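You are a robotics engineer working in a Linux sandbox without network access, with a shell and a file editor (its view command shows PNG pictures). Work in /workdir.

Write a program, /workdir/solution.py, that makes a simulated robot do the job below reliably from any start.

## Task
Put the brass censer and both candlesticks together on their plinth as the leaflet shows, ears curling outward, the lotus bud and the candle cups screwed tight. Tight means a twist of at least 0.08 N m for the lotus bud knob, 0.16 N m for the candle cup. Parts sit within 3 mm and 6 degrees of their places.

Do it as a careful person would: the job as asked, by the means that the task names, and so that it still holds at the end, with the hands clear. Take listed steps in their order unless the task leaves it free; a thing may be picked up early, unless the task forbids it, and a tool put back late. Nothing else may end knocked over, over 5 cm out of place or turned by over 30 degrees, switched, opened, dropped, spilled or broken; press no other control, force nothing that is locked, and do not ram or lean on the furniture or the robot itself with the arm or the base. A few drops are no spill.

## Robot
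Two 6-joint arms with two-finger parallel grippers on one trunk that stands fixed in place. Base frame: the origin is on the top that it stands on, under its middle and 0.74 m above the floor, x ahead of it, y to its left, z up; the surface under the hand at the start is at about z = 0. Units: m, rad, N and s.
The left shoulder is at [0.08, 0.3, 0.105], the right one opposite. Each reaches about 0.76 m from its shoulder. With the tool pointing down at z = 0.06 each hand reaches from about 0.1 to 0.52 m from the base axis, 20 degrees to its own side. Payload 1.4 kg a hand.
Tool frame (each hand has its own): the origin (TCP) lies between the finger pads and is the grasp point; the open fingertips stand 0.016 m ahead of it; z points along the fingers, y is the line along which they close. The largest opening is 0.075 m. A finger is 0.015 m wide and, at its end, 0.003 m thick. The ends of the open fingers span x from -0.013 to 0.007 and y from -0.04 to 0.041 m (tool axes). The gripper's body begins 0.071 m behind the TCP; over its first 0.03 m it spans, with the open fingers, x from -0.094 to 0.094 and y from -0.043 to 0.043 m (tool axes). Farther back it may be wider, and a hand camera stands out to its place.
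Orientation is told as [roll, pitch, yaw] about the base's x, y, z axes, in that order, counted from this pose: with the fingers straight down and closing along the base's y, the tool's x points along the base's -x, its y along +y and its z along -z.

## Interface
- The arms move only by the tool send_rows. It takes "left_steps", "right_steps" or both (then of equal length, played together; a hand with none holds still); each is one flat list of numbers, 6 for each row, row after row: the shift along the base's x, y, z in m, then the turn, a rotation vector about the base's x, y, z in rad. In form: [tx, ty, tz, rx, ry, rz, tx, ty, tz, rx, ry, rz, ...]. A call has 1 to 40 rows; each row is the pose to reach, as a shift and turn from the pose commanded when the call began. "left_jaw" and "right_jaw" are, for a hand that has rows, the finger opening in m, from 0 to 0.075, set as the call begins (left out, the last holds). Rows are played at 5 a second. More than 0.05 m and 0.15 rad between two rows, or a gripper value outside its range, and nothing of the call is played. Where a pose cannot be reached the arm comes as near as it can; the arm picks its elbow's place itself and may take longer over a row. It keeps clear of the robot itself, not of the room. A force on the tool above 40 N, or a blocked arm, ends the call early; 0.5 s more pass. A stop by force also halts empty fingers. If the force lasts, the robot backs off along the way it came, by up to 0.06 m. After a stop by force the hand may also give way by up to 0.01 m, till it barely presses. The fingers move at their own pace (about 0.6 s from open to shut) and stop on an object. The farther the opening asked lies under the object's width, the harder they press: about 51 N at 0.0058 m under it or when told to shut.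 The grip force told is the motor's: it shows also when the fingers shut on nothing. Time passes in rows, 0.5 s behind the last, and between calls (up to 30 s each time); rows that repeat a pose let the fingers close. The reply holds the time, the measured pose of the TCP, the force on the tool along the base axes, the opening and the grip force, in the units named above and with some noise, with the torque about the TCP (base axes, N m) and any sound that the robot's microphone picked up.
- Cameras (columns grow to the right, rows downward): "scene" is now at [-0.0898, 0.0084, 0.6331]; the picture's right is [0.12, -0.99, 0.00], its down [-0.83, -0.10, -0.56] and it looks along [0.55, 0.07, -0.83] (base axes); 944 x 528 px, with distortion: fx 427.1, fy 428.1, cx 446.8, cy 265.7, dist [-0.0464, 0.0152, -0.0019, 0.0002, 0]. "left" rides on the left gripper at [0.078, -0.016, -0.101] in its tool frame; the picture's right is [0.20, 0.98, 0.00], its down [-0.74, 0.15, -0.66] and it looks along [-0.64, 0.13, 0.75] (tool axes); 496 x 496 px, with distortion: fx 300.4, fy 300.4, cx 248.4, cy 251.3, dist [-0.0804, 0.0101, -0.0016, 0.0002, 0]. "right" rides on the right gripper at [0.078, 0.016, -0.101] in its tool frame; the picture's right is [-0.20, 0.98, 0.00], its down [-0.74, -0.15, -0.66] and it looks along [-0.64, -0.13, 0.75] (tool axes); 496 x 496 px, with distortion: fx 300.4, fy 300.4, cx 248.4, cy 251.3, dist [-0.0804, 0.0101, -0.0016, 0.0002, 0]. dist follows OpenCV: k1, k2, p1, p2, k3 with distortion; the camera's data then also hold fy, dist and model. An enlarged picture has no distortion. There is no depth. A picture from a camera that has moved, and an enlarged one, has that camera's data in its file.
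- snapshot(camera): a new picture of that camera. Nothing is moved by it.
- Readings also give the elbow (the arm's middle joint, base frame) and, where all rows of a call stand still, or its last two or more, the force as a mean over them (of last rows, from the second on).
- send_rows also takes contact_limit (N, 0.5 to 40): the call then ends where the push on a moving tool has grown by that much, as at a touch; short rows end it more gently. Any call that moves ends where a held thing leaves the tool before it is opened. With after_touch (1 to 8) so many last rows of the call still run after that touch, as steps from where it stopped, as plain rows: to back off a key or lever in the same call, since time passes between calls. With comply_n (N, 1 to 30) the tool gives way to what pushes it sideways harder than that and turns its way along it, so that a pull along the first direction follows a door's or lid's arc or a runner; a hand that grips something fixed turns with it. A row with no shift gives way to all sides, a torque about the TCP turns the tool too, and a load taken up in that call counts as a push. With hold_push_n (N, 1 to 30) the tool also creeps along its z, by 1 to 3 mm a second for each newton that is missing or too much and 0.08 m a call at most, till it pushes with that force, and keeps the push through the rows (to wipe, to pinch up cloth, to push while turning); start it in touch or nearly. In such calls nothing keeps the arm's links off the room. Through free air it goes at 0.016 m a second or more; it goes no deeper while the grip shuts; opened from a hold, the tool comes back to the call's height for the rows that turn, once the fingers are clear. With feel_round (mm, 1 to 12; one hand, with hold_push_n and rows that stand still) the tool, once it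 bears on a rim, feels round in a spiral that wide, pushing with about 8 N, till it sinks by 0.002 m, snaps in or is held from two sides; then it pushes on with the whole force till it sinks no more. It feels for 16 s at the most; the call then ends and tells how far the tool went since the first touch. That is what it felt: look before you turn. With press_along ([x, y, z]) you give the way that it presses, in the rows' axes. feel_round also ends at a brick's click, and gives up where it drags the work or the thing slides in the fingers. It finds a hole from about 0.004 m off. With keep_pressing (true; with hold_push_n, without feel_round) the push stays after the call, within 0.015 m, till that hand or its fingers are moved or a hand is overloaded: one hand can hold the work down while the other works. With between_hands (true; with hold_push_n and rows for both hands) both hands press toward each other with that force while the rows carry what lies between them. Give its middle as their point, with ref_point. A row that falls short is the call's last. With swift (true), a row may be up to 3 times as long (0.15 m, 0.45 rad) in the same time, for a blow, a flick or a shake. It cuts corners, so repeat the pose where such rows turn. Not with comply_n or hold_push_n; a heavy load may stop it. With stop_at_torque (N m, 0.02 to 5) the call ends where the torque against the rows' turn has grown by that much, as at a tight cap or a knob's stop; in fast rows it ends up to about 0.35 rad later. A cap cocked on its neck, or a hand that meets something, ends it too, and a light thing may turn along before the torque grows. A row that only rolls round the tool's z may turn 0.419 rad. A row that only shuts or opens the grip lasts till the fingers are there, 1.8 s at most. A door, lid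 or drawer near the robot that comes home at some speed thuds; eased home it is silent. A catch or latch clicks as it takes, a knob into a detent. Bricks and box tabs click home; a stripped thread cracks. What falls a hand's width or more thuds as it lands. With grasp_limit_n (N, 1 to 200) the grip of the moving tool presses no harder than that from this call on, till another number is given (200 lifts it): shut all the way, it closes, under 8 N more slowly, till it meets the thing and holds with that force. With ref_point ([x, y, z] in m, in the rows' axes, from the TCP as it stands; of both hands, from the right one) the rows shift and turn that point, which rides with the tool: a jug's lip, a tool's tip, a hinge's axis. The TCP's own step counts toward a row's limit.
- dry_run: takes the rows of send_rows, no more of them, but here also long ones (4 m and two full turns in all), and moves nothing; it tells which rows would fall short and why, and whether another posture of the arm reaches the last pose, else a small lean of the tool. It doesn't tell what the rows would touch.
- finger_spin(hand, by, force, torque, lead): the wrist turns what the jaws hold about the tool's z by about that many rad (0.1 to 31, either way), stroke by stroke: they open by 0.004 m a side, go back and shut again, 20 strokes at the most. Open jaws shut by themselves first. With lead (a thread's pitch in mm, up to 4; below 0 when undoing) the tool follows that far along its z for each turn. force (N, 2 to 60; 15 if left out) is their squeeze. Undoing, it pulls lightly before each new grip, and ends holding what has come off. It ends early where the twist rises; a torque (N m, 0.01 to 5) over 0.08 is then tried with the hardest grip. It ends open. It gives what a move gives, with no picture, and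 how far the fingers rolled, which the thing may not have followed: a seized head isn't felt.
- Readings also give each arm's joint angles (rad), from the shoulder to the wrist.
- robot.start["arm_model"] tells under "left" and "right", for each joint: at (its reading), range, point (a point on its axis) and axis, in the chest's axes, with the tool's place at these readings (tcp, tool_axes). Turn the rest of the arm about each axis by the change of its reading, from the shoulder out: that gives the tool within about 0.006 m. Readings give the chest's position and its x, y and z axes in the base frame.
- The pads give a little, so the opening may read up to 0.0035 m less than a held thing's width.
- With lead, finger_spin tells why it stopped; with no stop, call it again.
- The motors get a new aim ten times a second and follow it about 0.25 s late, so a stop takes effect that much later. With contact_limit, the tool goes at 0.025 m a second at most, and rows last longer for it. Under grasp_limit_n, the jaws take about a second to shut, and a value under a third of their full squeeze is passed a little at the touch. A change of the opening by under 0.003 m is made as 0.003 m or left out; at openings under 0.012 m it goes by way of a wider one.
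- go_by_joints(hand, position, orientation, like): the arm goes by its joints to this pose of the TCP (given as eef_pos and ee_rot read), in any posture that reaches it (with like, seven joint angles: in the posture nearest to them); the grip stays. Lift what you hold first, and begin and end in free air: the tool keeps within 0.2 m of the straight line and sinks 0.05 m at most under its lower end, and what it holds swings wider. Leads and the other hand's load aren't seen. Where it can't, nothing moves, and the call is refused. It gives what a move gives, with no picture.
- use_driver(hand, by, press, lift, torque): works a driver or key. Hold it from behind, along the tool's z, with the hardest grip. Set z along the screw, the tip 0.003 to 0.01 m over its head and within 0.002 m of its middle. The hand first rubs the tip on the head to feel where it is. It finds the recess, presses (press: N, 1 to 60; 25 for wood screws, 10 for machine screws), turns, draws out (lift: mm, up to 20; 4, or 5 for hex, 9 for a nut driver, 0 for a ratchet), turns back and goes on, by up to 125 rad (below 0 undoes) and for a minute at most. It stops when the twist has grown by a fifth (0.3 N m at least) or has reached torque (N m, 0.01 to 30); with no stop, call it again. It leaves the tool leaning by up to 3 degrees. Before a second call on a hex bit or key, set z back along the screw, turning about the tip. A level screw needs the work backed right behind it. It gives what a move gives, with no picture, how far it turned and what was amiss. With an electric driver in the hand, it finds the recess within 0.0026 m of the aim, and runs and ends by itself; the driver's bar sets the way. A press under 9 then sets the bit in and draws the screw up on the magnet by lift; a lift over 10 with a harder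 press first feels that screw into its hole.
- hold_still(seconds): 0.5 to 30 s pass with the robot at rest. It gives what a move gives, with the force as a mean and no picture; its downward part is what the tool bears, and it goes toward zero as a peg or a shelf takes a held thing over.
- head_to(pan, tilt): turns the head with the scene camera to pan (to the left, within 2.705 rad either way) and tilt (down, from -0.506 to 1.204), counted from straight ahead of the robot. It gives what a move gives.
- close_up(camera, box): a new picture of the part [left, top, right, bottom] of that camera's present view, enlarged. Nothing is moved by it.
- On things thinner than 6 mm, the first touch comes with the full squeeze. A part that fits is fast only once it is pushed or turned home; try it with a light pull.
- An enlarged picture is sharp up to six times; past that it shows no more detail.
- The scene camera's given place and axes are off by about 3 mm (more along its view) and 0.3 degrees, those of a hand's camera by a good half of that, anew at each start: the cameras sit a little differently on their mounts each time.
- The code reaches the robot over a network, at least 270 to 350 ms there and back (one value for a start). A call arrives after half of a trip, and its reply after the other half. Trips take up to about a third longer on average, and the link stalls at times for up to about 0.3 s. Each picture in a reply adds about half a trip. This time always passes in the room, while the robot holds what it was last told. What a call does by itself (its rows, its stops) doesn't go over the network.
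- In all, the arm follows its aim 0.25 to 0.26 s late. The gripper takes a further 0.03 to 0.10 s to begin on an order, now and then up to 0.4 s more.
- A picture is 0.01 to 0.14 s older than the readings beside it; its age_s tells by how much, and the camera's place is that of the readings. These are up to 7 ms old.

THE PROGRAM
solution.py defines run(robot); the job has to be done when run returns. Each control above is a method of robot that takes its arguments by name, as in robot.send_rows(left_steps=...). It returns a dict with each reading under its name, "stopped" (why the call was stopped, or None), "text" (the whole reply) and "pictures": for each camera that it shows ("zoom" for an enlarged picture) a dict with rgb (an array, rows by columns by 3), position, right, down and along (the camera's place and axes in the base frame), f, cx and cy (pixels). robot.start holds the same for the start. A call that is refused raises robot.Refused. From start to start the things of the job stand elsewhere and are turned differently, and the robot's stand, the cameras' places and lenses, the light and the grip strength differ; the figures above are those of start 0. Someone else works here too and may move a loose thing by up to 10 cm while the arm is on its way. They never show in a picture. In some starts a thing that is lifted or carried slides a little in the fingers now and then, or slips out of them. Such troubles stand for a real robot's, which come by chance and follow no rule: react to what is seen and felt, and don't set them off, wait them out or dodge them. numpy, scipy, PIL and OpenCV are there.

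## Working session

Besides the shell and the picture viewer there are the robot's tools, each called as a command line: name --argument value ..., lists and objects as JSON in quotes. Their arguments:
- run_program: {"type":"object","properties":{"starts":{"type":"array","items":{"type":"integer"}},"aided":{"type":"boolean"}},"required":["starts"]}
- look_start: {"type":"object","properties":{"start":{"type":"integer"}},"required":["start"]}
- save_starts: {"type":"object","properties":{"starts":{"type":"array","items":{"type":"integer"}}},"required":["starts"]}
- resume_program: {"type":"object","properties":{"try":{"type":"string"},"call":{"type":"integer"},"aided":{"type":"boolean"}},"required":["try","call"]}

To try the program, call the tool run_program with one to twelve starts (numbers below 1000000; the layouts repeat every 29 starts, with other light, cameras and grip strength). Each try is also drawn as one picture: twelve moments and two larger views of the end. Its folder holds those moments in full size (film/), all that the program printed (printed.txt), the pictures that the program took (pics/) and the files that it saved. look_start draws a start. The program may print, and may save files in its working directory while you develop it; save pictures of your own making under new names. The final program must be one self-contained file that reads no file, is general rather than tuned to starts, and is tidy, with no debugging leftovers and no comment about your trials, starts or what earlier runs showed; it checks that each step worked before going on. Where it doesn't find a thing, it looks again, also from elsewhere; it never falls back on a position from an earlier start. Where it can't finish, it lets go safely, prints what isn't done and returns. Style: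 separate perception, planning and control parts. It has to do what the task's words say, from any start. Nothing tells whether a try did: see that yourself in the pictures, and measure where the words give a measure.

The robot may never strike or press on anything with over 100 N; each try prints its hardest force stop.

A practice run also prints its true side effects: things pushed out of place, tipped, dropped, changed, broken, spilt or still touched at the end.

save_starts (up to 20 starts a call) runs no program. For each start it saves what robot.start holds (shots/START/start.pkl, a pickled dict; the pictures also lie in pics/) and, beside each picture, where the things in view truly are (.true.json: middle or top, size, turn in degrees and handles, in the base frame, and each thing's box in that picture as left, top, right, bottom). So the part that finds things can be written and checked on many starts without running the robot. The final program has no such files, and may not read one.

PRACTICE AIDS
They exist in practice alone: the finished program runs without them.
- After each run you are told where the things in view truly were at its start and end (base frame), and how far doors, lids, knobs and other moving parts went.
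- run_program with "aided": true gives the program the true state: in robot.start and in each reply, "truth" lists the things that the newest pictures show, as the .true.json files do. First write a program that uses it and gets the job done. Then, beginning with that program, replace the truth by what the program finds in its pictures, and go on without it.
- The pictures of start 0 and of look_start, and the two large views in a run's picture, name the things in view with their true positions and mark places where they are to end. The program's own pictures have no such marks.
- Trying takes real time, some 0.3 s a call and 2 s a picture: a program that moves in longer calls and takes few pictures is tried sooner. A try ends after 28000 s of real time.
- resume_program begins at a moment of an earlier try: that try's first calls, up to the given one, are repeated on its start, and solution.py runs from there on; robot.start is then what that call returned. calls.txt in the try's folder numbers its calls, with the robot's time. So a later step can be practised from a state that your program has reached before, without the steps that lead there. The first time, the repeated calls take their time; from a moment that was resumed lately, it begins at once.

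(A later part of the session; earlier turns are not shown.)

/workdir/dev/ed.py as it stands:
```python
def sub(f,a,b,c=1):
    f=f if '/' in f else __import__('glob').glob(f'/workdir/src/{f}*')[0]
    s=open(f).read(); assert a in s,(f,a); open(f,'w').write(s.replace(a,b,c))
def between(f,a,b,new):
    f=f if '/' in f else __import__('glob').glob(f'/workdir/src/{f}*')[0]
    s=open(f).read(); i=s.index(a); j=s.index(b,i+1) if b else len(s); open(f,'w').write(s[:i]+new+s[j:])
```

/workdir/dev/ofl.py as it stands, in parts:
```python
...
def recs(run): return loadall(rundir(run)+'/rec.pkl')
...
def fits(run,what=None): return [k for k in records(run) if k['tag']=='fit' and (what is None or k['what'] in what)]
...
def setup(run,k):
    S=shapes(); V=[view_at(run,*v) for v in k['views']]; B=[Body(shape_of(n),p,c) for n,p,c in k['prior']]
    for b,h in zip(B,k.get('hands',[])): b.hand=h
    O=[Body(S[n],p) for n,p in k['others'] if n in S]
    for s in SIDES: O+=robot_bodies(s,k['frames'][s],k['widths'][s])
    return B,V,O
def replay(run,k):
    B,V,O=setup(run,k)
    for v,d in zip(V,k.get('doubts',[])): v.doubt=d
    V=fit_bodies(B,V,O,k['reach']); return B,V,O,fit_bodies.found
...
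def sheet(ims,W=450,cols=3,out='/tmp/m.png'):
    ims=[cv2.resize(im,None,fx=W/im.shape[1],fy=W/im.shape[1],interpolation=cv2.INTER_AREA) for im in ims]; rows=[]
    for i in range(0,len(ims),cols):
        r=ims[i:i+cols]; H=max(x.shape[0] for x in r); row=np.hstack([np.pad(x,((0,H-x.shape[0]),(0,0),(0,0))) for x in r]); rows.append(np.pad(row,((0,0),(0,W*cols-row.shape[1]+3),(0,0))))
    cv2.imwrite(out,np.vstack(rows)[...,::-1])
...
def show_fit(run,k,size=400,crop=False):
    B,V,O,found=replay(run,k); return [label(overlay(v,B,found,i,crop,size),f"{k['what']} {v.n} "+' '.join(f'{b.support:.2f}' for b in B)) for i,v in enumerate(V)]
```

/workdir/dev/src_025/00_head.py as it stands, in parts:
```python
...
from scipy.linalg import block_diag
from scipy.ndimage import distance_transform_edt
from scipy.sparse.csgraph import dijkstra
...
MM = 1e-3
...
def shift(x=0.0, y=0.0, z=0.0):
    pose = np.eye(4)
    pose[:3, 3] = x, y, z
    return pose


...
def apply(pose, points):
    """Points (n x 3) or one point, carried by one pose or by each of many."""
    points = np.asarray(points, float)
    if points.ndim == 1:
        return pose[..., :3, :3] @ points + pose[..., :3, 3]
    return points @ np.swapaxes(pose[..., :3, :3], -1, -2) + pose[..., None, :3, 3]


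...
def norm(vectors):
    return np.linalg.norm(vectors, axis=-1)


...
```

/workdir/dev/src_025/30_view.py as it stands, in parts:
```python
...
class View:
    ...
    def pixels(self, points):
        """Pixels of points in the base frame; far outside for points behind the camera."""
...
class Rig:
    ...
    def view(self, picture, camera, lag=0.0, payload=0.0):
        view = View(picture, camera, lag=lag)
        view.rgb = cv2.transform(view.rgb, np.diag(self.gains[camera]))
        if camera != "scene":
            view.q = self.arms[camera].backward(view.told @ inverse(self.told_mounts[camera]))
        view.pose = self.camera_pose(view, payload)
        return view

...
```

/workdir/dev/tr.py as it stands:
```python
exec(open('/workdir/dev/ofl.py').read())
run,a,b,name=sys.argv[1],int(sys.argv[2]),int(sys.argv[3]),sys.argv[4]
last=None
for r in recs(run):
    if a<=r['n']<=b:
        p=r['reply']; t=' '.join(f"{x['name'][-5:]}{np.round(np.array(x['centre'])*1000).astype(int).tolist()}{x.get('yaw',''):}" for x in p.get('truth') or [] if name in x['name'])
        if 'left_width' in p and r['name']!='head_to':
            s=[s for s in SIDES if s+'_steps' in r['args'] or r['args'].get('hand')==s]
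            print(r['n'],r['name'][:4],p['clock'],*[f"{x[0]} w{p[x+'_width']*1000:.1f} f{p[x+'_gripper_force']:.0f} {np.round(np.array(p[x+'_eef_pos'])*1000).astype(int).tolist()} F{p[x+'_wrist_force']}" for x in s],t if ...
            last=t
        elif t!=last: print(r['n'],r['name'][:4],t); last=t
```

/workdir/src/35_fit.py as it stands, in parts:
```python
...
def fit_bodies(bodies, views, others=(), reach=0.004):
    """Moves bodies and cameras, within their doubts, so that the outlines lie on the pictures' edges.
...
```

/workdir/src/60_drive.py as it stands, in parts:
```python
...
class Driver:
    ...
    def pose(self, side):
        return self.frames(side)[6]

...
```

```bash
cd /workdir; grep -n "slot" src/50_plan.py | head -3; cat /tmp/v2.py; python3 /tmp/v2.py 026_start62 743 818 836; python3 dev/tr.py 026_start62 741 750 'stem' | cut -c1-200;  python3 dev/tr.py 026_start62 741 750 'foot' | cut -c1-200; python3 dev/tr.py 026_start62 834 842 'stem' | cut -c1-200
```

```text
31:    """The fingertips, and the rest of the hand, as movers. A narrow slot between the fingers counts as solid."""
33:    slot = [(tools, FINGERS[1].clusters)] * int(width < 15 * MM)
35:            [(poses, cluster, MM) for poses, clusters in fingers + slot for cluster in clusters[1:]]
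exec(open('/workdir/dev/ofl.py').read())
run=sys.argv[1]; ims=[]
for a in sys.argv[2:]:
    n,i=(a.split(':')+['0'])[:2]; K=[k for k in fits(run) if k['n']==int(n)]
    k=max(K,key=lambda k:k['support'][0]) if i=='b' else K[int(i)]
    ims+=show_fit(run,k,400)
sheet(ims,400,min(4,len(ims)))
741 clos  stem[313, 36, 81]-105.0  stem[308, 300, 195]64.0
744 send 1302.5 l w23.2 f52 [305, 302, 230] F[0.1, -0.3, -1.0]  stem[313, 36, 81]-105.0  stem[308, 301, 196]64.0
748 send 1306.1 l w23.2 f52 [304, 302, 227] F[-0.3, -0.3, 4.6]  stem[313, 36, 81]-105.0  stem[309, 301, 194]64.0
749 send 1307.3 l w23.2 f52 [305, 301, 228] F[0.3, 0.2, -2.8]  stem[313, 36, 81]-105.0  stem[309, 302, 195]64.0
750 send 1308.5 l w23.2 f52 [306, 303, 231] F[-0.7, -1.0, -2.8]  stem[313, 36, 81]-105.0  stem[310, 302, 198]64.0
741 clos  foot[306, 298, 94]12.0  foot[313, 36, 94]-16.0
744 send 1302.5 l w23.2 f52 [305, 302, 230] F[0.1, -0.3, -1.0] 
748 send 1306.1 l w23.2 f52 [304, 302, 227] F[-0.3, -0.3, 4.6]  foot[307, 298, 94]12.0  foot[313, 36, 94]-16.0
749 send 1307.3 l w23.2 f52 [305, 301, 228] F[0.3, 0.2, -2.8] 
750 send 1308.5 l w23.2 f52 [306, 303, 231] F[-0.7, -1.0, -2.8] 
834 clos  stem[313, 36, 81]-105.0  stem[309, 299, 194]64.0
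837 send 1407.0 l w23.2 f52 [305, 299, 218] F[-0.4, -0.8, 0.1]  stem[313, 36, 81]-105.0  stem[308, 298, 185]64.0
838 send 1409.0 l w23.2 f52 [304, 298, 189] F[1.7, -0.1, 0.6]  stem[313, 36, 81]-105.0  stem[308, 299, 155]64.0
839 send 1411.0 l w23.2 f52 [304, 300, 159] F[1.3, -0.5, -0.6]  stem[313, 36, 81]-105.0  stem[307, 299, 125]64.0
840 send 1413.2 l w23.2 f52 [304, 298, 129] F[0.6, 0.0, -0.5]  stem[313, 36, 81]-105.0  stem[308, 298, 96]64.0
841 send 1415.3 l w23.2 f52 [303, 300, 114] F[-0.3, 0.2, 5.5]  stem[313, 36, 81]-105.0  stem[307, 299, 81]64.0
842 send 1416.5 l w23.2 f52 [303, 300, 115] F[-1.1, 0.0, -1.8] 
```

View /tmp/m.png

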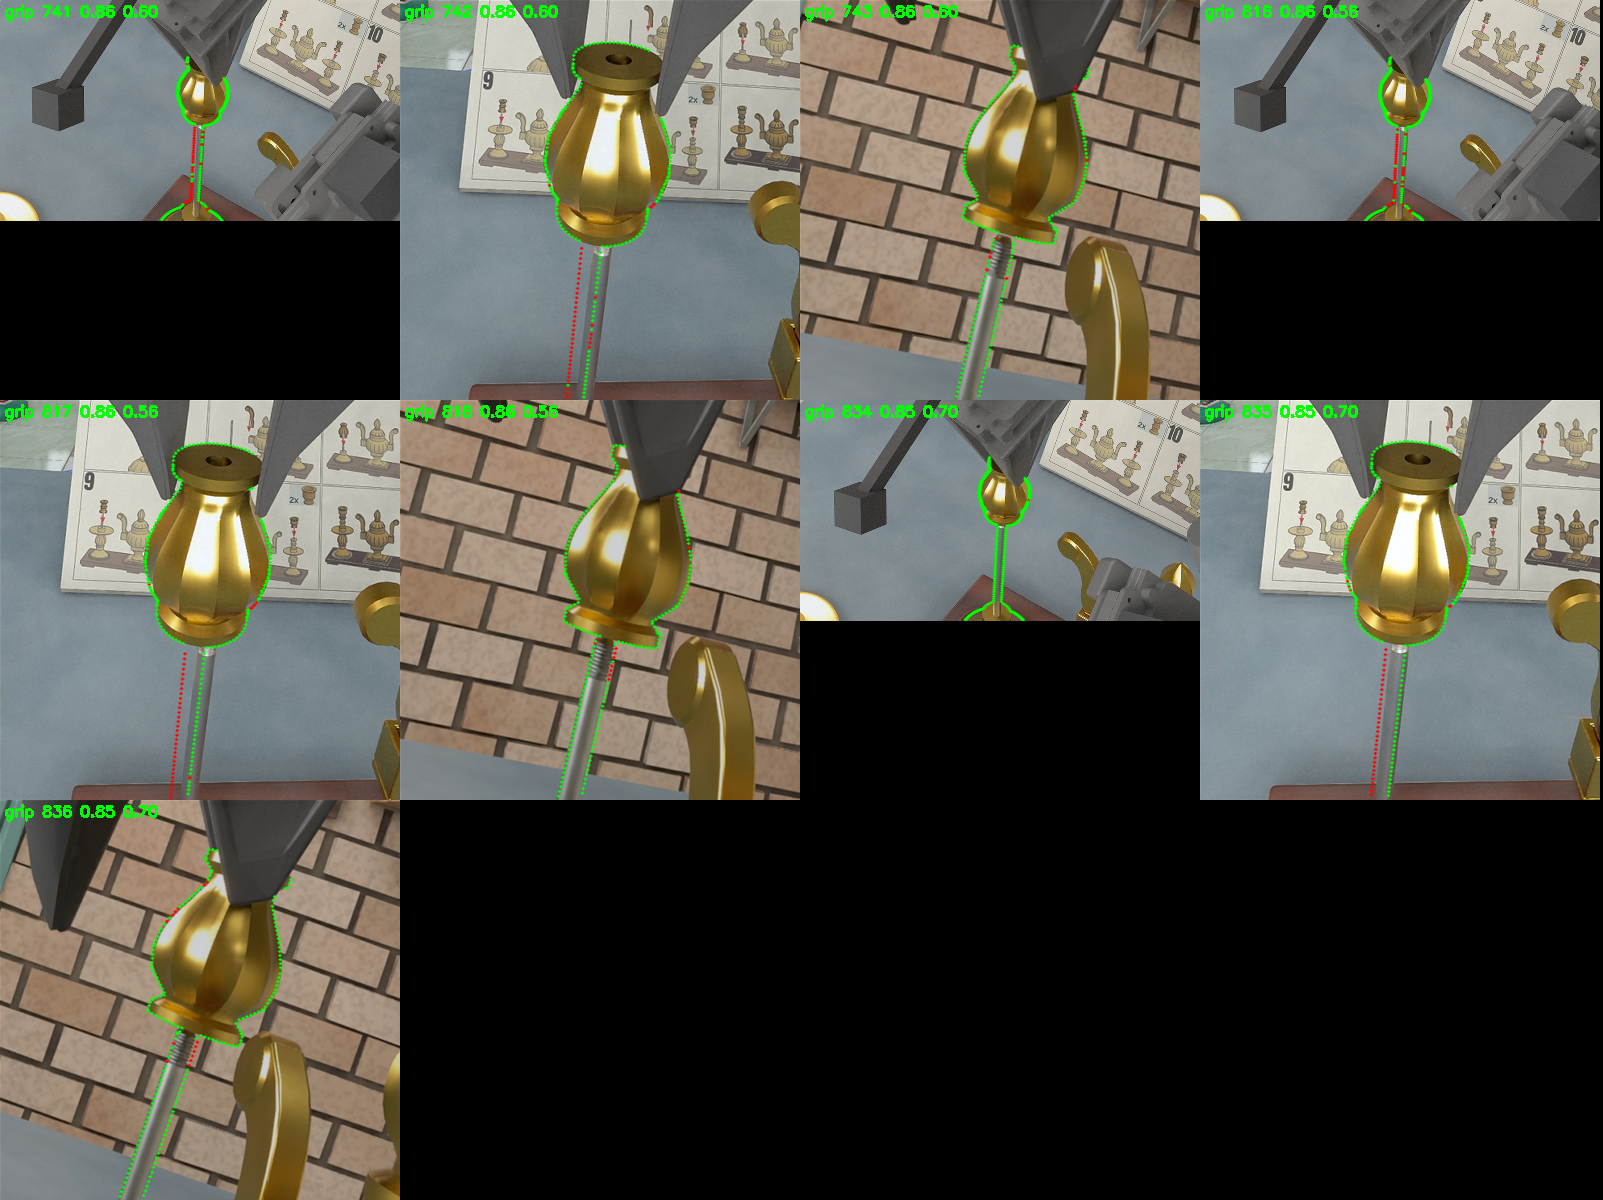

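```bash
cd /workdir && cat src/35_fit.py
```

```text
# =============================================================================
# Perception: fitting shapes to outlines
# =============================================================================

ROUGHNESS = {"brass": 0.16 * MM, "wood": 0.45 * MM}
EDGE_BIAS = 0.2 * MM
EDGE_POINTS = 6


def spread(*values):
    """A pose covariance from spreads in mm (x, y, z) and degrees (about x, y, z)."""
    return np.diag((np.array(values, float) * np.repeat([MM, DEG], 3)) ** 2)


def lever(frame, point):
    """The matrix that gives the small move of a point on a frame, in the base's axes, from the frame's in its own."""
    carry = np.kron(np.eye(2), frame[:3, :3])
    carry[:3, 3:] = np.cross(frame[:3, :3].T, point - frame[:3, 3]).T
    return carry


def tint(rgb, look):
    """How much colours lean toward a material: about 1 on it, 0 on the table."""
    red, green, blue = (rgb[..., i].astype(np.float32) for i in range(3))
    if look == "brass":
        return np.clip((np.minimum(green, 1.1 * red) - blue) / (green + blue + 16) / 0.3, 0, 1.3)
    if look == "wood":
        return np.clip((red - np.minimum(green, blue)) / (red + blue + 16) / 0.12 + 0.4, 0, 1.3)
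    return np.zeros_like(red)


def hulls_of(view, body):
    """For each piece: its corners on the picture's hull, in order, and their pixels."""
    pixels, first, hulls = view.pixels(apply(body.pose, body.shape.corners)), 0, []
    for piece in body.shape.pieces:
        own = pixels[first:first + len(piece.corners)]
        first += len(own)
        order = cv2.convexHull(own.astype(np.float32), returnPoints=False)[:, 0] if own.min() > -9e3 else []
        hulls.append((order, own[order]))
    return hulls


def paint(mask, hulls):
    for _, pixels in hulls:
        if len(pixels) > 2:
            cv2.fillConvexPoly(mask, np.round(pixels * 16).astype(np.int32), 1, shift=4)
    return mask


def silhouette(view, bodies):
    mask = np.zeros(view.size[::-1], np.uint8)
    for body in bodies:
        pixels = view.pixels(body.box)
        if (pixels.max(0) > 0).all() and (pixels.min(0) < view.size).all():
            paint(mask, hulls_of(view, body))
    return mask


def hidden(eye, points, bodies, margin=0.0):
    """Which points have one of the bodies, grown by margin, between them and the eye."""
    out = np.zeros(len(points), bool)
    for body in bodies:
        back = inverse(body.pose)
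        start = apply(back, eye)
        ways = apply(back, points) - start
        along = np.clip((body.shape.middle - start) @ ways.T / (ways ** 2).sum(1), 0, 1)
        near = np.flatnonzero(norm(start + along[:, None] * ways - body.shape.middle) < body.shape.radius + margin)
        for piece in body.shape.pieces if len(near) else ():
            height, rate = piece.planes[:, :3] @ start + piece.planes[:, 3] - margin, ways[near] @ piece.planes[:, :3].T
            cross = -height / np.where(abs(rate) < 1e-12, 1e-12, rate)
            enter = np.where(rate <= -1e-12, cross, 0.1).max(1)
            leave = np.where(rate > -1e-12, cross, 1).min(1)
            out[near] |= np.maximum(enter, 0.1) < np.minimum(leave, 1 - 3 * MM / norm(ways[near]))
    return out


class Outline:
    """Points on the visible outer outline of a body in a view, with their outward normals."""

    def __init__(self, view, body, others=(), count=220):
        hulls = hulls_of(view, body)
        extent = np.ptp(np.clip(view.pixels(body.box), 0, view.size), axis=0).sum()
        gap = max(1.0, 2 * extent / count)
        columns = []
        for piece, (order, pixels) in zip(body.shape.pieces, hulls):
            if piece.give is None or len(order) < 3:
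                continue
            sides = np.roll(pixels, -1, 0) - pixels
            run = np.r_[0, np.cumsum(norm(sides))]
            marks = np.arange(gap * (0.37 * len(columns) % 1), run[-1], gap)
            edge = np.minimum(np.searchsorted(run, marks, "right") - 1, len(order) - 1)
            start, end = order[edge], np.roll(order, -1)[edge]
            share = ((marks - run[edge]) / np.maximum(norm(sides)[edge], 1e-9))[:, None]
            normals = unit(sides[edge])[:, ::-1] * [1, -1]
            normals *= np.sign(((pixels[edge] - pixels.mean(0)) * normals).sum(1))[:, None]
            grazing = piece.round & (piece.corners[start, 2] != piece.corners[end, 2])
            columns.append((piece.corners[start] * (1 - share) + piece.corners[end] * share, normals,
                            np.maximum(piece.give, 0.012 * grazing), np.full(len(marks), piece.look)))
        if not columns:
            columns = [(np.zeros((0, 3)), np.zeros((0, 2)), np.zeros(0), np.zeros(0, str))]
        points, normals, give, looks = (np.concatenate(c) for c in zip(*columns))
        places = apply(body.pose, points)
        pixels = view.pixels(places)
        own = paint(np.zeros(view.size[::-1], np.uint8), hulls)
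        alike = silhouette(view, [o for o in others if o.shape.look == body.shape.look])

        def covered(mask, distance):
            spot = np.clip(np.round(pixels + distance * normals).astype(int), 0, view.size - 1)
            return mask[spot[:, 1], spot[:, 0]] > 0

        keep = view.inside(pixels, 3) & ~covered(own, 1.6) & ~covered(own, 3.5)
        self.whole = max(keep.sum(), 1)
        keep &= ~covered(alike, 0) & ~covered(alike, 4)
        keep[keep] = ~hidden(view.eye, places[keep], others, 0.7 * MM)
        self.points, self.normals, self.give, self.looks = points[keep], normals[keep], give[keep], looks[keep]
        self.pixels = pixels[keep]
        self.scale = view.scale_at(body.middle)
        self.spacing = gap / self.scale

    def __len__(self):
        return len(self.points)


def tint_slopes(view, look, shrink):
    """Gradient of the tint, in a picture made smaller by shrink; its length is at most 1."""
    key = look, shrink
    if key not in view.slopes:
        small = view.rgb if shrink == 1 else cv2.resize(view.rgb, None, fx=1 / shrink, fy=1 / shrink,
                                                        interpolation=cv2.INTER_AREA)
        level = cv2.GaussianBlur(np.minimum(tint(small, look), 1), (0, 0), 1.0)
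        slope = np.dstack([cv2.Sobel(level, cv2.CV_32F, 1, 0), cv2.Sobel(level, cv2.CV_32F, 0, 1)]) / 8
        view.slopes[key] = slope / np.sqrt((slope ** 2).sum(2, keepdims=True) + 0.1 ** 2)
    return view.slopes[key]


def best_shift(view, outline, reach, shrink=None):
    """The shift in pixels, within reach, that lays an outline best on the picture, and its score."""
    look = max(ROUGHNESS, key=lambda look: (outline.looks == look).sum())
    shrink = shrink or max(1, int(round(reach / 12)), int(outline.scale / 1500))
    slopes, used = tint_slopes(view, look, shrink), outline.looks == look
    steps = np.arange(-int(reach / shrink) - 1, int(reach / shrink) + 2)
    spots = np.round((outline.pixels[used] + 0.5) / shrink - 0.5).astype(int)
    columns = np.clip(spots[:, :1] + steps, 0, slopes.shape[1] - 1)
    rows = np.clip(spots[:, 1:] + steps, 0, slopes.shape[0] - 1)
    facing = -np.einsum("nrck,nk->nrc", slopes[rows[:, :, None], columns[:, None, :]],
                        outline.normals[used].astype(np.float32))
    score = (np.maximum(facing, 0) ** 2).sum(0) / max(len(facing), 8)
    score *= 1 - 0.1 * (steps[:, None] ** 2 + steps ** 2) / steps[-1] ** 2
    row, column = np.unravel_index(score.argmax(), score.shape)
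    return np.array([steps[column], steps[row]]) * float(shrink), float(score.max())


def edges_near(view, outline, reach):
    """For each outline point, the likeliest edges along its normal: offsets (px) and weights."""
    offsets = np.arange(-reach - 5, reach + 5.1, 0.5, dtype=np.float32)
    line = outline.pixels[:, None] + offsets[:, None] * outline.normals[:, None]
    sideways = outline.normals[:, None, ::-1] * [1, -1]
    colours = sum(cv2.remap(view.smooth, (line + s * sideways).astype(np.float32), None, cv2.INTER_LINEAR,
                            borderMode=cv2.BORDER_REPLICATE) for s in (-1.2, 0, 1.2)) / 3
    level = np.zeros(colours.shape[:2], np.float32)
    for look in set(outline.looks):
        level[outline.looks == look] = np.minimum(tint(colours[outline.looks == look], look), 1)
    slope = norm(colours[:, 4:] - colours[:, :-4])[:, 7:-7]
    left, here, right = slope[:, :-2], slope[:, 1:-1], slope[:, 2:]
    inner = np.maximum(level[:, :-20], level[:, 5:-15])
    outer = np.minimum(level[:, 15:-5], level[:, 20:])
    sense = np.clip(0.25 + 1.5 * (inner - outer), 0.03, 1) * np.clip(1.25 - outer, 0.1, 1)
    sense[outline.looks == "steel"] = 0.6
    contrast = here / (colours[:, 10:-10].mean(2) + 40)
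    weight = sense * contrast ** 2 / (contrast ** 2 + 0.06 ** 2) * (here >= left) * (here > right)
    place = offsets[10:-10] + 0.25 * (left - right) / np.minimum(left - 2 * here + right, -1e-6)
    best = np.argsort(-weight, 1)[:, :3]
    weight = np.take_along_axis(weight, best, 1)
    return np.where(weight > 0, np.take_along_axis(place, best, 1), 0), weight


def fit_bodies(bodies, views, others=(), reach=0.004):
    """Moves bodies and cameras, within their doubts, so that the outlines lie on the pictures' edges.

    reach is how far off a body may be. Sets each body's pose, doubt, shown (the share of its outline
    that is not hidden), support (the share of that which was found), borne_out (how well each point
    was found, in the views that agree) and evidence (by what length the found outline outweighs the
    rest). Returns copies of the views with their new poses and doubts.
    """
    views = [copy.copy(view) for view in views]
    things = list(bodies) + views
    priors = [thing.pose for thing in things]
    pairs = list(itertools.product(range(len(views)), range(len(bodies))))
    posed = 6 * len(things)
    stiffness = block_diag(*[np.linalg.inv(thing.doubt) for thing in things],
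                           np.eye(len(pairs)), np.eye(len(pairs)) / 1.2 ** 2)
    extra, links = np.zeros(2 * len(pairs)), np.eye(len(stiffness))
    for v, b in pairs:
        if bodies[b].hand == views[v].camera:
            first = 6 * (len(bodies) + v)
            links[6 * b:6 * b + 6, first:first + 6] = -lever(shift(*views[v].eye), bodies[b].pose[:3, 3])
    stiffness = links.T @ stiffness @ links
    normal, found = stiffness, {}
    for stage, (search, width) in enumerate(((0, 3.0), (6, 2.5), (4, 1.4), (3, 0.9))):
        sets = []
        for pair, (v, b) in enumerate(pairs):
            view, body = views[v], bodies[b]
            outline = Outline(view, body, [o for o in bodies if o is not body] + list(others))
            if len(outline) < 10:
                continue
            grow = max(1.0, outline.scale / 3500)
            if stage == 0:
                move, score = best_shift(view, outline, reach * outline.scale)
                if score < 0.12:
                    continue
                offsets, weights = (outline.normals @ move)[:, None], np.ones((len(outline), 1))
            else:
                offsets, weights = edges_near(view, outline, int(search * grow))
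            if stage < 2:
                weights = weights * (outline.looks != "steel")[:, None]
            sets.append((pair, outline, offsets, weights, width * grow))
        for _ in range(2 if stage == 0 else 4):
            away = np.r_[np.concatenate([difference(t.pose, p) for t, p in zip(things, priors)]), extra]
            normal, slope, found = stiffness.copy(), stiffness @ away, {}
            for pair, outline, offsets, weights, sigma in sets:
                v, b = pairs[pair]
                view, body = views[v], bodies[b]
                places = apply(body.pose, outline.points)
                local = apply(inverse(view.pose), places)
                pull = np.c_[outline.normals, -(outline.normals * local[:, :2]).sum(1) / local[:, 2]]
                pull = (pull * view.focal[0] / local[:, 2:]) @ view.pose[:3, :3].T
                give = outline.give * abs((pull @ body.pose[:3, :3])[:, :2] * outline.points[:, :2]).sum(1)
                bias, swell, blur = pair, len(pairs) + pair, np.hypot(0.25, EDGE_BIAS * outline.scale)
                moved = ((view.pixels(places) - outline.pixels) * outline.normals).sum(1) + extra[bias] * blur
                misses = (moved + give * (extra[swell] - 1))[:, None] - offsets
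                widths = np.hypot(sigma, give)[:, None] if stage else np.full((len(outline), 1), 1e3)
                odds = weights * np.exp(-0.5 * (misses / widths) ** 2)
                trust = odds.sum(1) / (odds.sum(1) + 0.12)
                miss = (odds * misses).sum(1) / (odds.sum(1) + 1e-9)
                noise = np.hypot(np.hypot(0.3 if stage else 1.5, ROUGHNESS[body.shape.look] * outline.scale), 0.8 * give)
                weight = trust / noise ** 2 * EDGE_POINTS / max(len(outline), 100)
                rows = np.c_[pull, np.cross(places - body.pose[:3, 3], pull),
                             -pull, -np.cross(places - view.eye, pull), np.full(len(pull), blur), give]
                used = np.r_[6 * b + np.arange(6), 6 * (len(bodies) + v) + np.arange(6), posed + bias, posed + swell]
                normal[np.ix_(used, used)] += rows.T @ (rows * weight[:, None])
                slope[used] += rows.T @ (weight * miss)
                found[v, b] = outline, trust
            change = -np.linalg.solve(normal, slope)
            for thing, step in zip(things, change[:posed].reshape(-1, 6)):
                thing.pose = nudge(thing.pose, step)
            extra += change[posed:]
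    covariance = np.linalg.inv(normal)
    for index, thing in enumerate(things):
        thing.doubt = covariance[6 * index:6 * index + 6, 6 * index:6 * index + 6]
    for b, body in enumerate(bodies):
        seen = [(outline, trust) for (_, own), (outline, trust) in found.items() if own == b]
        body.shown = max((len(outline) / outline.whole for outline, _ in seen), default=0.0)
        body.support = float(np.concatenate([trust for _, trust in seen]).mean()) if seen else 0.0
        body.borne_out = np.concatenate([[]] + [trust for _, trust in seen if trust.mean() > 0.45])
        body.evidence = sum((trust - 0.55).sum() * outline.spacing for outline, trust in seen)
    fit_bodies.found = {k: (*v, None) for k, v in found.items()}  #D
    return views
```

```bash
cd /workdir && cat > /tmp/g1.py <<'E'
exec(open('/workdir/dev/ofl.py').read())
import collections
def S(a): return np.array2string(np.round(a/MM,1),separator=' ')
for d in sorted(glob.glob('/workdir/runs/02[56]_start*'))[int(sys.argv[1])::2]:
    R={r['n']:r for r in recs(d)}; seen=set(); C=[]
    for k in fits(d,['grip']):
        if len(k['prior'])<2 or k['n'] in seen: continue
        seen.add(k['n'])
        if not any(p[1]=='steel' for p in k['prior'][1][0]): continue
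        C.append(k['support'][1])
        if k['support'][1]>0.68 or (len(C)%3 and k['support'][1]>0.6): continue
        res=[]
        for a in [None,*np.arange(6)*np.pi/3]:
            B,V,O=setup(d,k)
            for v,x in zip(V,k['doubts']): v.doubt=x
            if a is not None: B[1].pose=shift(2.5*MM*np.cos(a),2.5*MM*np.sin(a))@B[1].pose
            fit_bodies(B,V,O,k['reach']); res.append((B[1].support,B[0].support,(B[0].middle-B[1].pose[:3,3])[:2]))
        T=R[k['n']]['reply']['truth']; name=k['prior'][0][0]
        def near(nm,p): 
            c=[np.array(t['centre']) for t in T if nm in t['name']]; return min(c,key=lambda c:norm(c-p)) if c else np.full(3,np.nan)
        tr=(near(name,B[0].middle)-near('foot',B[1].pose[:3,3]))[:2]; b=max(res,key=lambda r:r[0])
        print(d[-7:],k['n'],name[-4:],f'{res[0][0]:.2f}',S(res[0][2]-tr),f'-> {b[0]:.2f}',S(b[2]-tr),flush=True)
    if C: print(d[-7:],len(C),np.percentile(C,[10,50,90]).round(2))
E
(timeout 550 python3 /tmp/g1.py 0 > /tmp/g1_0.txt 2>&1 &) ; timeout 550 python3 /tmp/g1.py 1 | tail -70; sleep 20; tail -60 /tmp/g1_0.txt
```

```text
start10 631 stem 0.46 [-1.1  0.6] -> 0.78 [0.5 0.7]
start10 637 stem 0.56 [-0.7  0.3] -> 0.78 [0.9 0.7]
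start10 641 stem 0.52 [-0.5  0.5] -> 0.74 [1.1 0.9]
start10 649 stem 0.57 [-0.1 -0.3] -> 0.64 [1.7 0.1]
start10 658 stem 0.56 [-0.  -0.3] -> 0.80 [0.9 0.2]
start10 703 stem 0.57 [-2.1  1. ] -> 0.76 [-0.1  0.9]
start10 707 stem 0.57 [-2.4  0.2] -> 0.73 [-0.2  0.1]
start10 26 [0.56 0.78 0.81]
start13 717 stem 0.55 [-0.8 -0.7] -> 0.63 [-0.9  1.4]
start13 750 stem 0.56 [1.8 2.3] -> 0.80 [0.4 2.4]
start13 22 [0.62 0.76 0.81]
_start2 1113  cup 0.75 [-256.6  -30.4] -> 0.75 [-256.6  -30.4]
_start2 1118  cup 0.64 [-259.6  -30.4] -> 0.65 [-259.4  -30.3]
_start2 1122  cup 0.64 [-257.3  -30.2] -> 0.65 [-257.1  -30. ]
_start2 1129  cup 0.66 [-259.4  -31.3] -> 0.66 [-259.4  -31.3]
_start2 1134  cup 0.66 [-258.7  -30.2] -> 0.66 [-258.5  -30.1]
_start2 1138  cup 0.64 [-259.2  -29.9] -> 0.65 [-259.1  -29.7]
_start2 1142  cup 0.65 [-256.6  -29.2] -> 0.65 [-256.5  -29.1]
_start2 1162  cup 0.64 [-259.   -30.3] -> 0.66 [-258.9  -30.1]
_start2 1176  cup 0.65 [-258.4  -29.6] -> 0.67 [-258.3  -29.5]
_start2 1191  cup 0.65 [-257.9  -30.8] -> 0.65 [-257.7  -30.7]
_start2 1211  cup 0.75 [-257.2  -28.9] -> 0.75 [-257.1  -28.9]
_start2 1341  cup 0.76 [-261.   -24.5] -> 0.77 [-261.   -24.5]
_start2 1434  cup 0.74 [-260.3  -28.5] -> 0.75 [-260.2  -28.5]
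_start2 1438  cup 0.73 [-258.8  -28.2] -> 0.73 [-258.8  -28.2]
_start2 1445  cup 0.70 [-260.1  -29.4] -> 0.71 [-260.1  -29.4]
_start2 1451  cup 0.72 [-260.1  -28.9] -> 0.73 [-260.1  -28.8]
_start2 1455  cup 0.72 [-258.7  -27.8] -> 0.73 [-258.6  -27.8]
_start2 1465  cup 0.71 [-261.4  -28.2] -> 0.73 [-261.4  -28.1]
_start2 1469  cup 0.72 [-260.2  -28.3] -> 0.73 [-260.1  -28.3]
_start2 1476  cup 0.71 [-262.8  -29. ] -> 0.71 [-262.8  -29. ]
_start2 1480  cup 0.71 [-263.4  -30.6] -> 0.72 [-263.3  -30.6]
_start2 70 [0.58 0.68 0.81]
start27 21 [0.78 0.8  0.82]
start35 671 stem 0.56 [ 0.5 -2. ] -> 0.58 [ 0.2 -1.8]
start35 20 [0.68 0.76 0.8 ]
start32 18 [0.76 0.79 0.81]
start40 861 neck 0.68 [-0.6  0.1] -> 0.75 [ 0.  -0.2]
start40 21 [0.68 0.77 0.81]
start62 680 stem 0.49 [0.8 2. ] -> 0.66 [-0.3  0.7]
start62 686 stem 0.60 [-0.8  0.3] -> 0.75 [-0.3 -0.7]
start62 692 stem 0.68 [0.  0.2] -> 0.73 [ 0.3 -0.1]
start62 739 stem 0.54 [-2.1 -2.4] -> 0.70 [-1.7 -1.5]
start62 743 stem 0.60 [-2.3 -3.9] -> 0.70 [-1.7 -1.6]
start62 747 stem 0.59 [-2.1 -3.3] -> 0.63 [-3.7 -2.4]
start62 754 stem 0.58 [-1.5 -3.4] -> 0.59 [-2.5 -2.5]
start62 759 stem 0.56 [-1.5 -3.3] -> 0.60 [-2.  -1.7]
start62 767 stem 0.57 [-1.5 -4.2] -> 0.62 [-3.1 -3.4]
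start62 773 stem 0.59 [-0.9 -3.8] -> 0.63 [-0.5 -1.8]
start62 779 stem 0.51 [-1.6 -4.1] -> 0.60 [-2.7 -3.3]
start62 783 stem 0.54 [-1.4 -4.2] -> 0.61 [-0.5 -4.1]
start62 790 stem 0.53 [-1.8 -3.5] -> 0.61 [-1.5 -1.7]
start62 798 stem 0.53 [-2.  -4.1] -> 0.60 [-1.5 -2. ]
start62 807 stem 0.59 [-2.  -3.7] -> 0.66 [-1.7 -1.4]
start62 811 stem 0.59 [-2.1 -3.8] -> 0.68 [-1.5 -1.6]
start62 818 stem 0.56 [-1.6 -3.9] -> 0.63 [-1.4 -1.7]
start62 36 [0.54 0.69 0.81]
_start8 20 [0.74 0.78 0.81]
_start1 23 [0.76 0.81 0.82]
start19 981 stem 0.63 [-1.3 -2.9] -> 0.63 [-1.3 -2.9]
start19 20 [0.64 0.79 0.82]
start21 616 stem 0.59 [-1.3 -0.2] -> 0.71 [ 1.2 -0.2]
start21 20 [0.73 0.81 0.83]
start12 718 stem 0.45 [ 0.6 -3.3] -> 0.56 [-1.  -1.1]
start12 724 stem 0.43 [ 0.5 -3.1] -> 0.59 [-0.4 -2.6]
start12 730 stem 0.47 [-0.2 -3.1] -> 0.59 [-0.9 -2.7]
start12 19 [0.47 0.78 0.82]
start38 624 stem 0.55 [-1.8 -0.3] -> 0.74 [0.6 0.3]
start38 630 stem 0.52 [-1.2 -0.7] -> 0.78 [0.2 0.2]
start38 637 stem 0.63 [-1.  -0.5] -> 0.65 [-0.2  1.4]
start38 641 stem 0.56 [-2.  -0.8] -> 0.63 [0.1 0.8]
start38 646 stem 0.52 [-1.3 -0.4] -> 0.78 [0.1 0.4]
start38 22 [0.55 0.81 0.83]
_start5 22 [0.76 0.79 0.81]
_start7 665 stem 0.68 [-0.1  0.1] -> 0.78 [0.7 0. ]
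_start7 747  pan 0.41 [-2.5  1.8] -> 0.64 [-1.6  0.1]
_start7 753  pan 0.60 [-1.5  1.6] -> 0.81 [-0.8 -0.2]
_start7 758  pan 0.59 [1.3 1.1] -> 0.81 [ 0.9 -0.8]
_start7 763  pan 0.59 [1.4 1.6] -> 0.80 [ 2.  -0.2]
_start7 25 [0.59 0.77 0.82]
```

```bash
cd /workdir && cp src/35_fit.py /tmp/35_old.py && python3 - <<'E'
exec(open('dev/ed.py').read())
sub('35','''def edges_near(view, outline, reach):''','''def rod_shift(view, pixels, normals, reach):
    """The shift in pixels, across a rod and within reach, that lays both its sides best on edges; None if none does."""
    across = np.linalg.svd(normals, full_matrices=False)[2][0]
    sides = [normals @ across > 0.9, normals @ across < -0.9]
    if min(side.sum() for side in sides) < 6:
        return None
    steps = np.arange(-int(reach) - 2, int(reach) + 2.1, 0.5)
    colours = cv2.remap(view.smooth, (pixels[:, None] + steps[:, None] * across).astype(np.float32), None,
                        cv2.INTER_LINEAR, borderMode=cv2.BORDER_REPLICATE)
    contrast = norm(colours[:, 4:] - colours[:, :-4]) / (colours[:, 2:-2].mean(2) + 40)
    peaks = contrast ** 2 / (contrast ** 2 + 0.06 ** 2) * (contrast >= maximum_filter1d(contrast, 3))
    edges = gaussian_filter1d(maximum_filter1d(peaks, 5), 2)
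    score = np.sqrt(edges[sides[0]].mean(0) * edges[sides[1]].mean(0)) * (1 - 0.1 * (steps[2:-2] / reach) ** 2)
    rod_shift.last = score  #D
    return steps[2 + score.argmax()] * across if score.max() > 0.3 else None


def rough_edges(view, outline, reach, offsets, weights):
    """Edges for the first stages of a fit, in which a steel rod is matched as a whole."""
    steel = outline.looks == "steel"
    move = rod_shift(view, outline.pixels[steel], outline.normals[steel], reach) if steel.any() else None
    weights[steel] = 0
    if move is not None:
        offsets[steel, 0], weights[steel, 0] = outline.normals[steel] @ move, 1
    return offsets, weights


def edges_near(view, outline, reach):''')
sub('35','''                if score < 0.12:
                    continue
                offsets, weights = (outline.normals @ move)[:, None], np.ones((len(outline), 1))
''','''                offsets, weights = (outline.normals @ move)[:, None], np.full((len(outline), 1), float(score > 0.12))
''')
sub('35','''                weights = weights * (outline.looks != "steel")[:, None]
''','''                offsets, weights = rough_edges(view, outline, reach * outline.scale, offsets, weights)
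''')
sub('00','from scipy.ndimage import distance_transform_edt','from scipy.ndimage import distance_transform_edt, gaussian_filter1d, maximum_filter1d')
E
cat > /tmp/g2.py <<'E'
exec(open('/workdir/dev/ofl.py').read())
def S(a): return np.array2string(np.round(a/MM,1),separator=' ')
rows=[]
for d in sorted(glob.glob('/workdir/runs/02[56]_start*'))[int(sys.argv[1])::2]:
    R={r['n']:r for r in recs(d)}; seen=set()
    for k in fits(d,['grip']):
        if len(k['prior'])<2 or k['n'] in seen: continue
        seen.add(k['n'])
        if not any(p[1]=='steel' for p in k['prior'][1][0]): continue
        B,V,O,_=replay(d,k)
        T=R[k['n']]['reply']['truth']; name=k['prior'][0][0]
        def near(nm,p): 
            c=[np.array(t['centre']) for t in T if nm in t['name']]; return min(c,key=lambda c:norm(c-p)) if c else np.full(3,np.nan)
        tr=(near(name,B[0].middle)-near('foot',B[1].pose[:3,3]))[:2]
        old=(apply(k['post'][0],B[0].shape.middle)-k['post'][1][:3,3])[:2]-tr; new=(B[0].middle-B[1].pose[:3,3])[:2]-tr
        if not norm(old)<0.01: continue
        rows.append((k['support'][1],B[1].support,norm(old)/MM,norm(new)/MM))
        if B[1].support<0.63 or B[1].support<k['support'][1]-0.04 or norm(new)>norm(old)+MM: print(d[-7:],k['n'],name[-4:],f"{k['support'][1]:.2f}",S(old),f'-> {B[1].support:.2f}',S(new),flush=True)
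rows=np.array(rows); print(len(rows),rows.mean(0).round(3),np.percentile(rows,[5,95],axis=0).round(2))
E
(timeout 550 python3 /tmp/g2.py 0 > /tmp/g1_0.txt 2>&1 &) ; timeout 550 python3 /tmp/g2.py 1 | tail -40; sleep 5; tail -40 /tmp/g1_0.txt
```

```text
start13 880 neck 0.76 [-0.4  1.3] -> 0.65 [1.  1.4]
start35 796 neck 0.74 [-0.2 -1.3] -> 0.71 [-1.3 -2. ]
start32 1097 neck 0.78 [-0.2 -0. ] -> 0.68 [ 1.5 -0.6]
start40 902 neck 0.80 [ 0.5 -0.3] -> 0.77 [1.8 0.3]
186 [0.739 0.785 1.123 0.815] [[0.56 0.73 0.22 0.2 ]
 [0.82 0.82 3.93 1.7 ]]
start38 753  pan 0.80 [-0.2 -0.7] -> 0.74 [-0.1 -0.7]
start38 760  pan 0.81 [-0.6 -0.3] -> 0.72 [-0.  -0.2]
_start5 782  pan 0.77 [-0.3 -0.6] -> 0.72 [ 0.3 -0.6]
139 [0.759 0.794 0.873 0.644] [[0.56 0.73 0.16 0.15]
 [0.83 0.83 2.39 1.27]]
```

```bash
cd /workdir && cat > /tmp/g3.py <<'E'
exec(open('/workdir/dev/ofl.py').read())
ims=[]
_r=rod_shift
def rs(view,p,n,reach):
    m=_r(view,p,n,reach); print('  ',view.camera,len(p),round(reach),None if m is None else round(norm(m)/reach*4,1),round(rod_shift.last.max(),2),(rod_shift.last[::4]*10).astype(int)); return m
rs.last=None
rod_shift=rs
for d,n in (('026_start32',1097),('025_start13',880),('026_start40',902),('026_start38',760)):
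    k=[k for k in fits(d) if k['n']==n][0]; print(d,n); ims+=show_fit(d,k,400)
sheet(ims,400,3)
E
python3 /tmp/g3.py
```

```text
026_start32 1097Traceback (most recent call last):
  File "/tmp/g3.py", line 9, in <module>
    k=[k for k in fits(d) if k['n']==n][0]; print(d,n); ims+=show_fit(d,k,400)
                                                             ~~~~~~~~^^^^^^^^^
  File "<string>", line 85, in show_fit
  File "<string>", line 52, in replay
  File "/workdir/src/35_fit.py", line 240, in fit_bodies
    offsets, weights = rough_edges(view, outline, reach * outline.scale, offsets, weights)
                       ~~~~~~~~~~~^^^^^^^^^^^^^^^^^^^^^^^^^^^^^^^^^^^^^^^^^^^^^^^^^^^^^^^^
  File "/workdir/src/35_fit.py", line 173, in rough_edges
    move = rod_shift(view, outline.pixels[steel], outline.normals[steel], reach) if steel.any() else None
           ~~~~~~~~~^^^^^^^^^^^^^^^^^^^^^^^^^^^^^^^^^^^^^^^^^^^^^^^^^^^^^^^^^^^^
  File "/tmp/g3.py", line 5, in rs
    m=_r(view,p,n,reach); print('  ',view.camera,len(p),round(reach),None if m is None else round(norm(m)/reach*4,1),round(rod_shift.last.max(),2),(rod_shift.last[::4]*10).astype(int)); return m
                                                                                                                           ^^^^^^^^^^^^^^^^^^
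AttributeError: 'NoneType' object has no attribute 'max'
```

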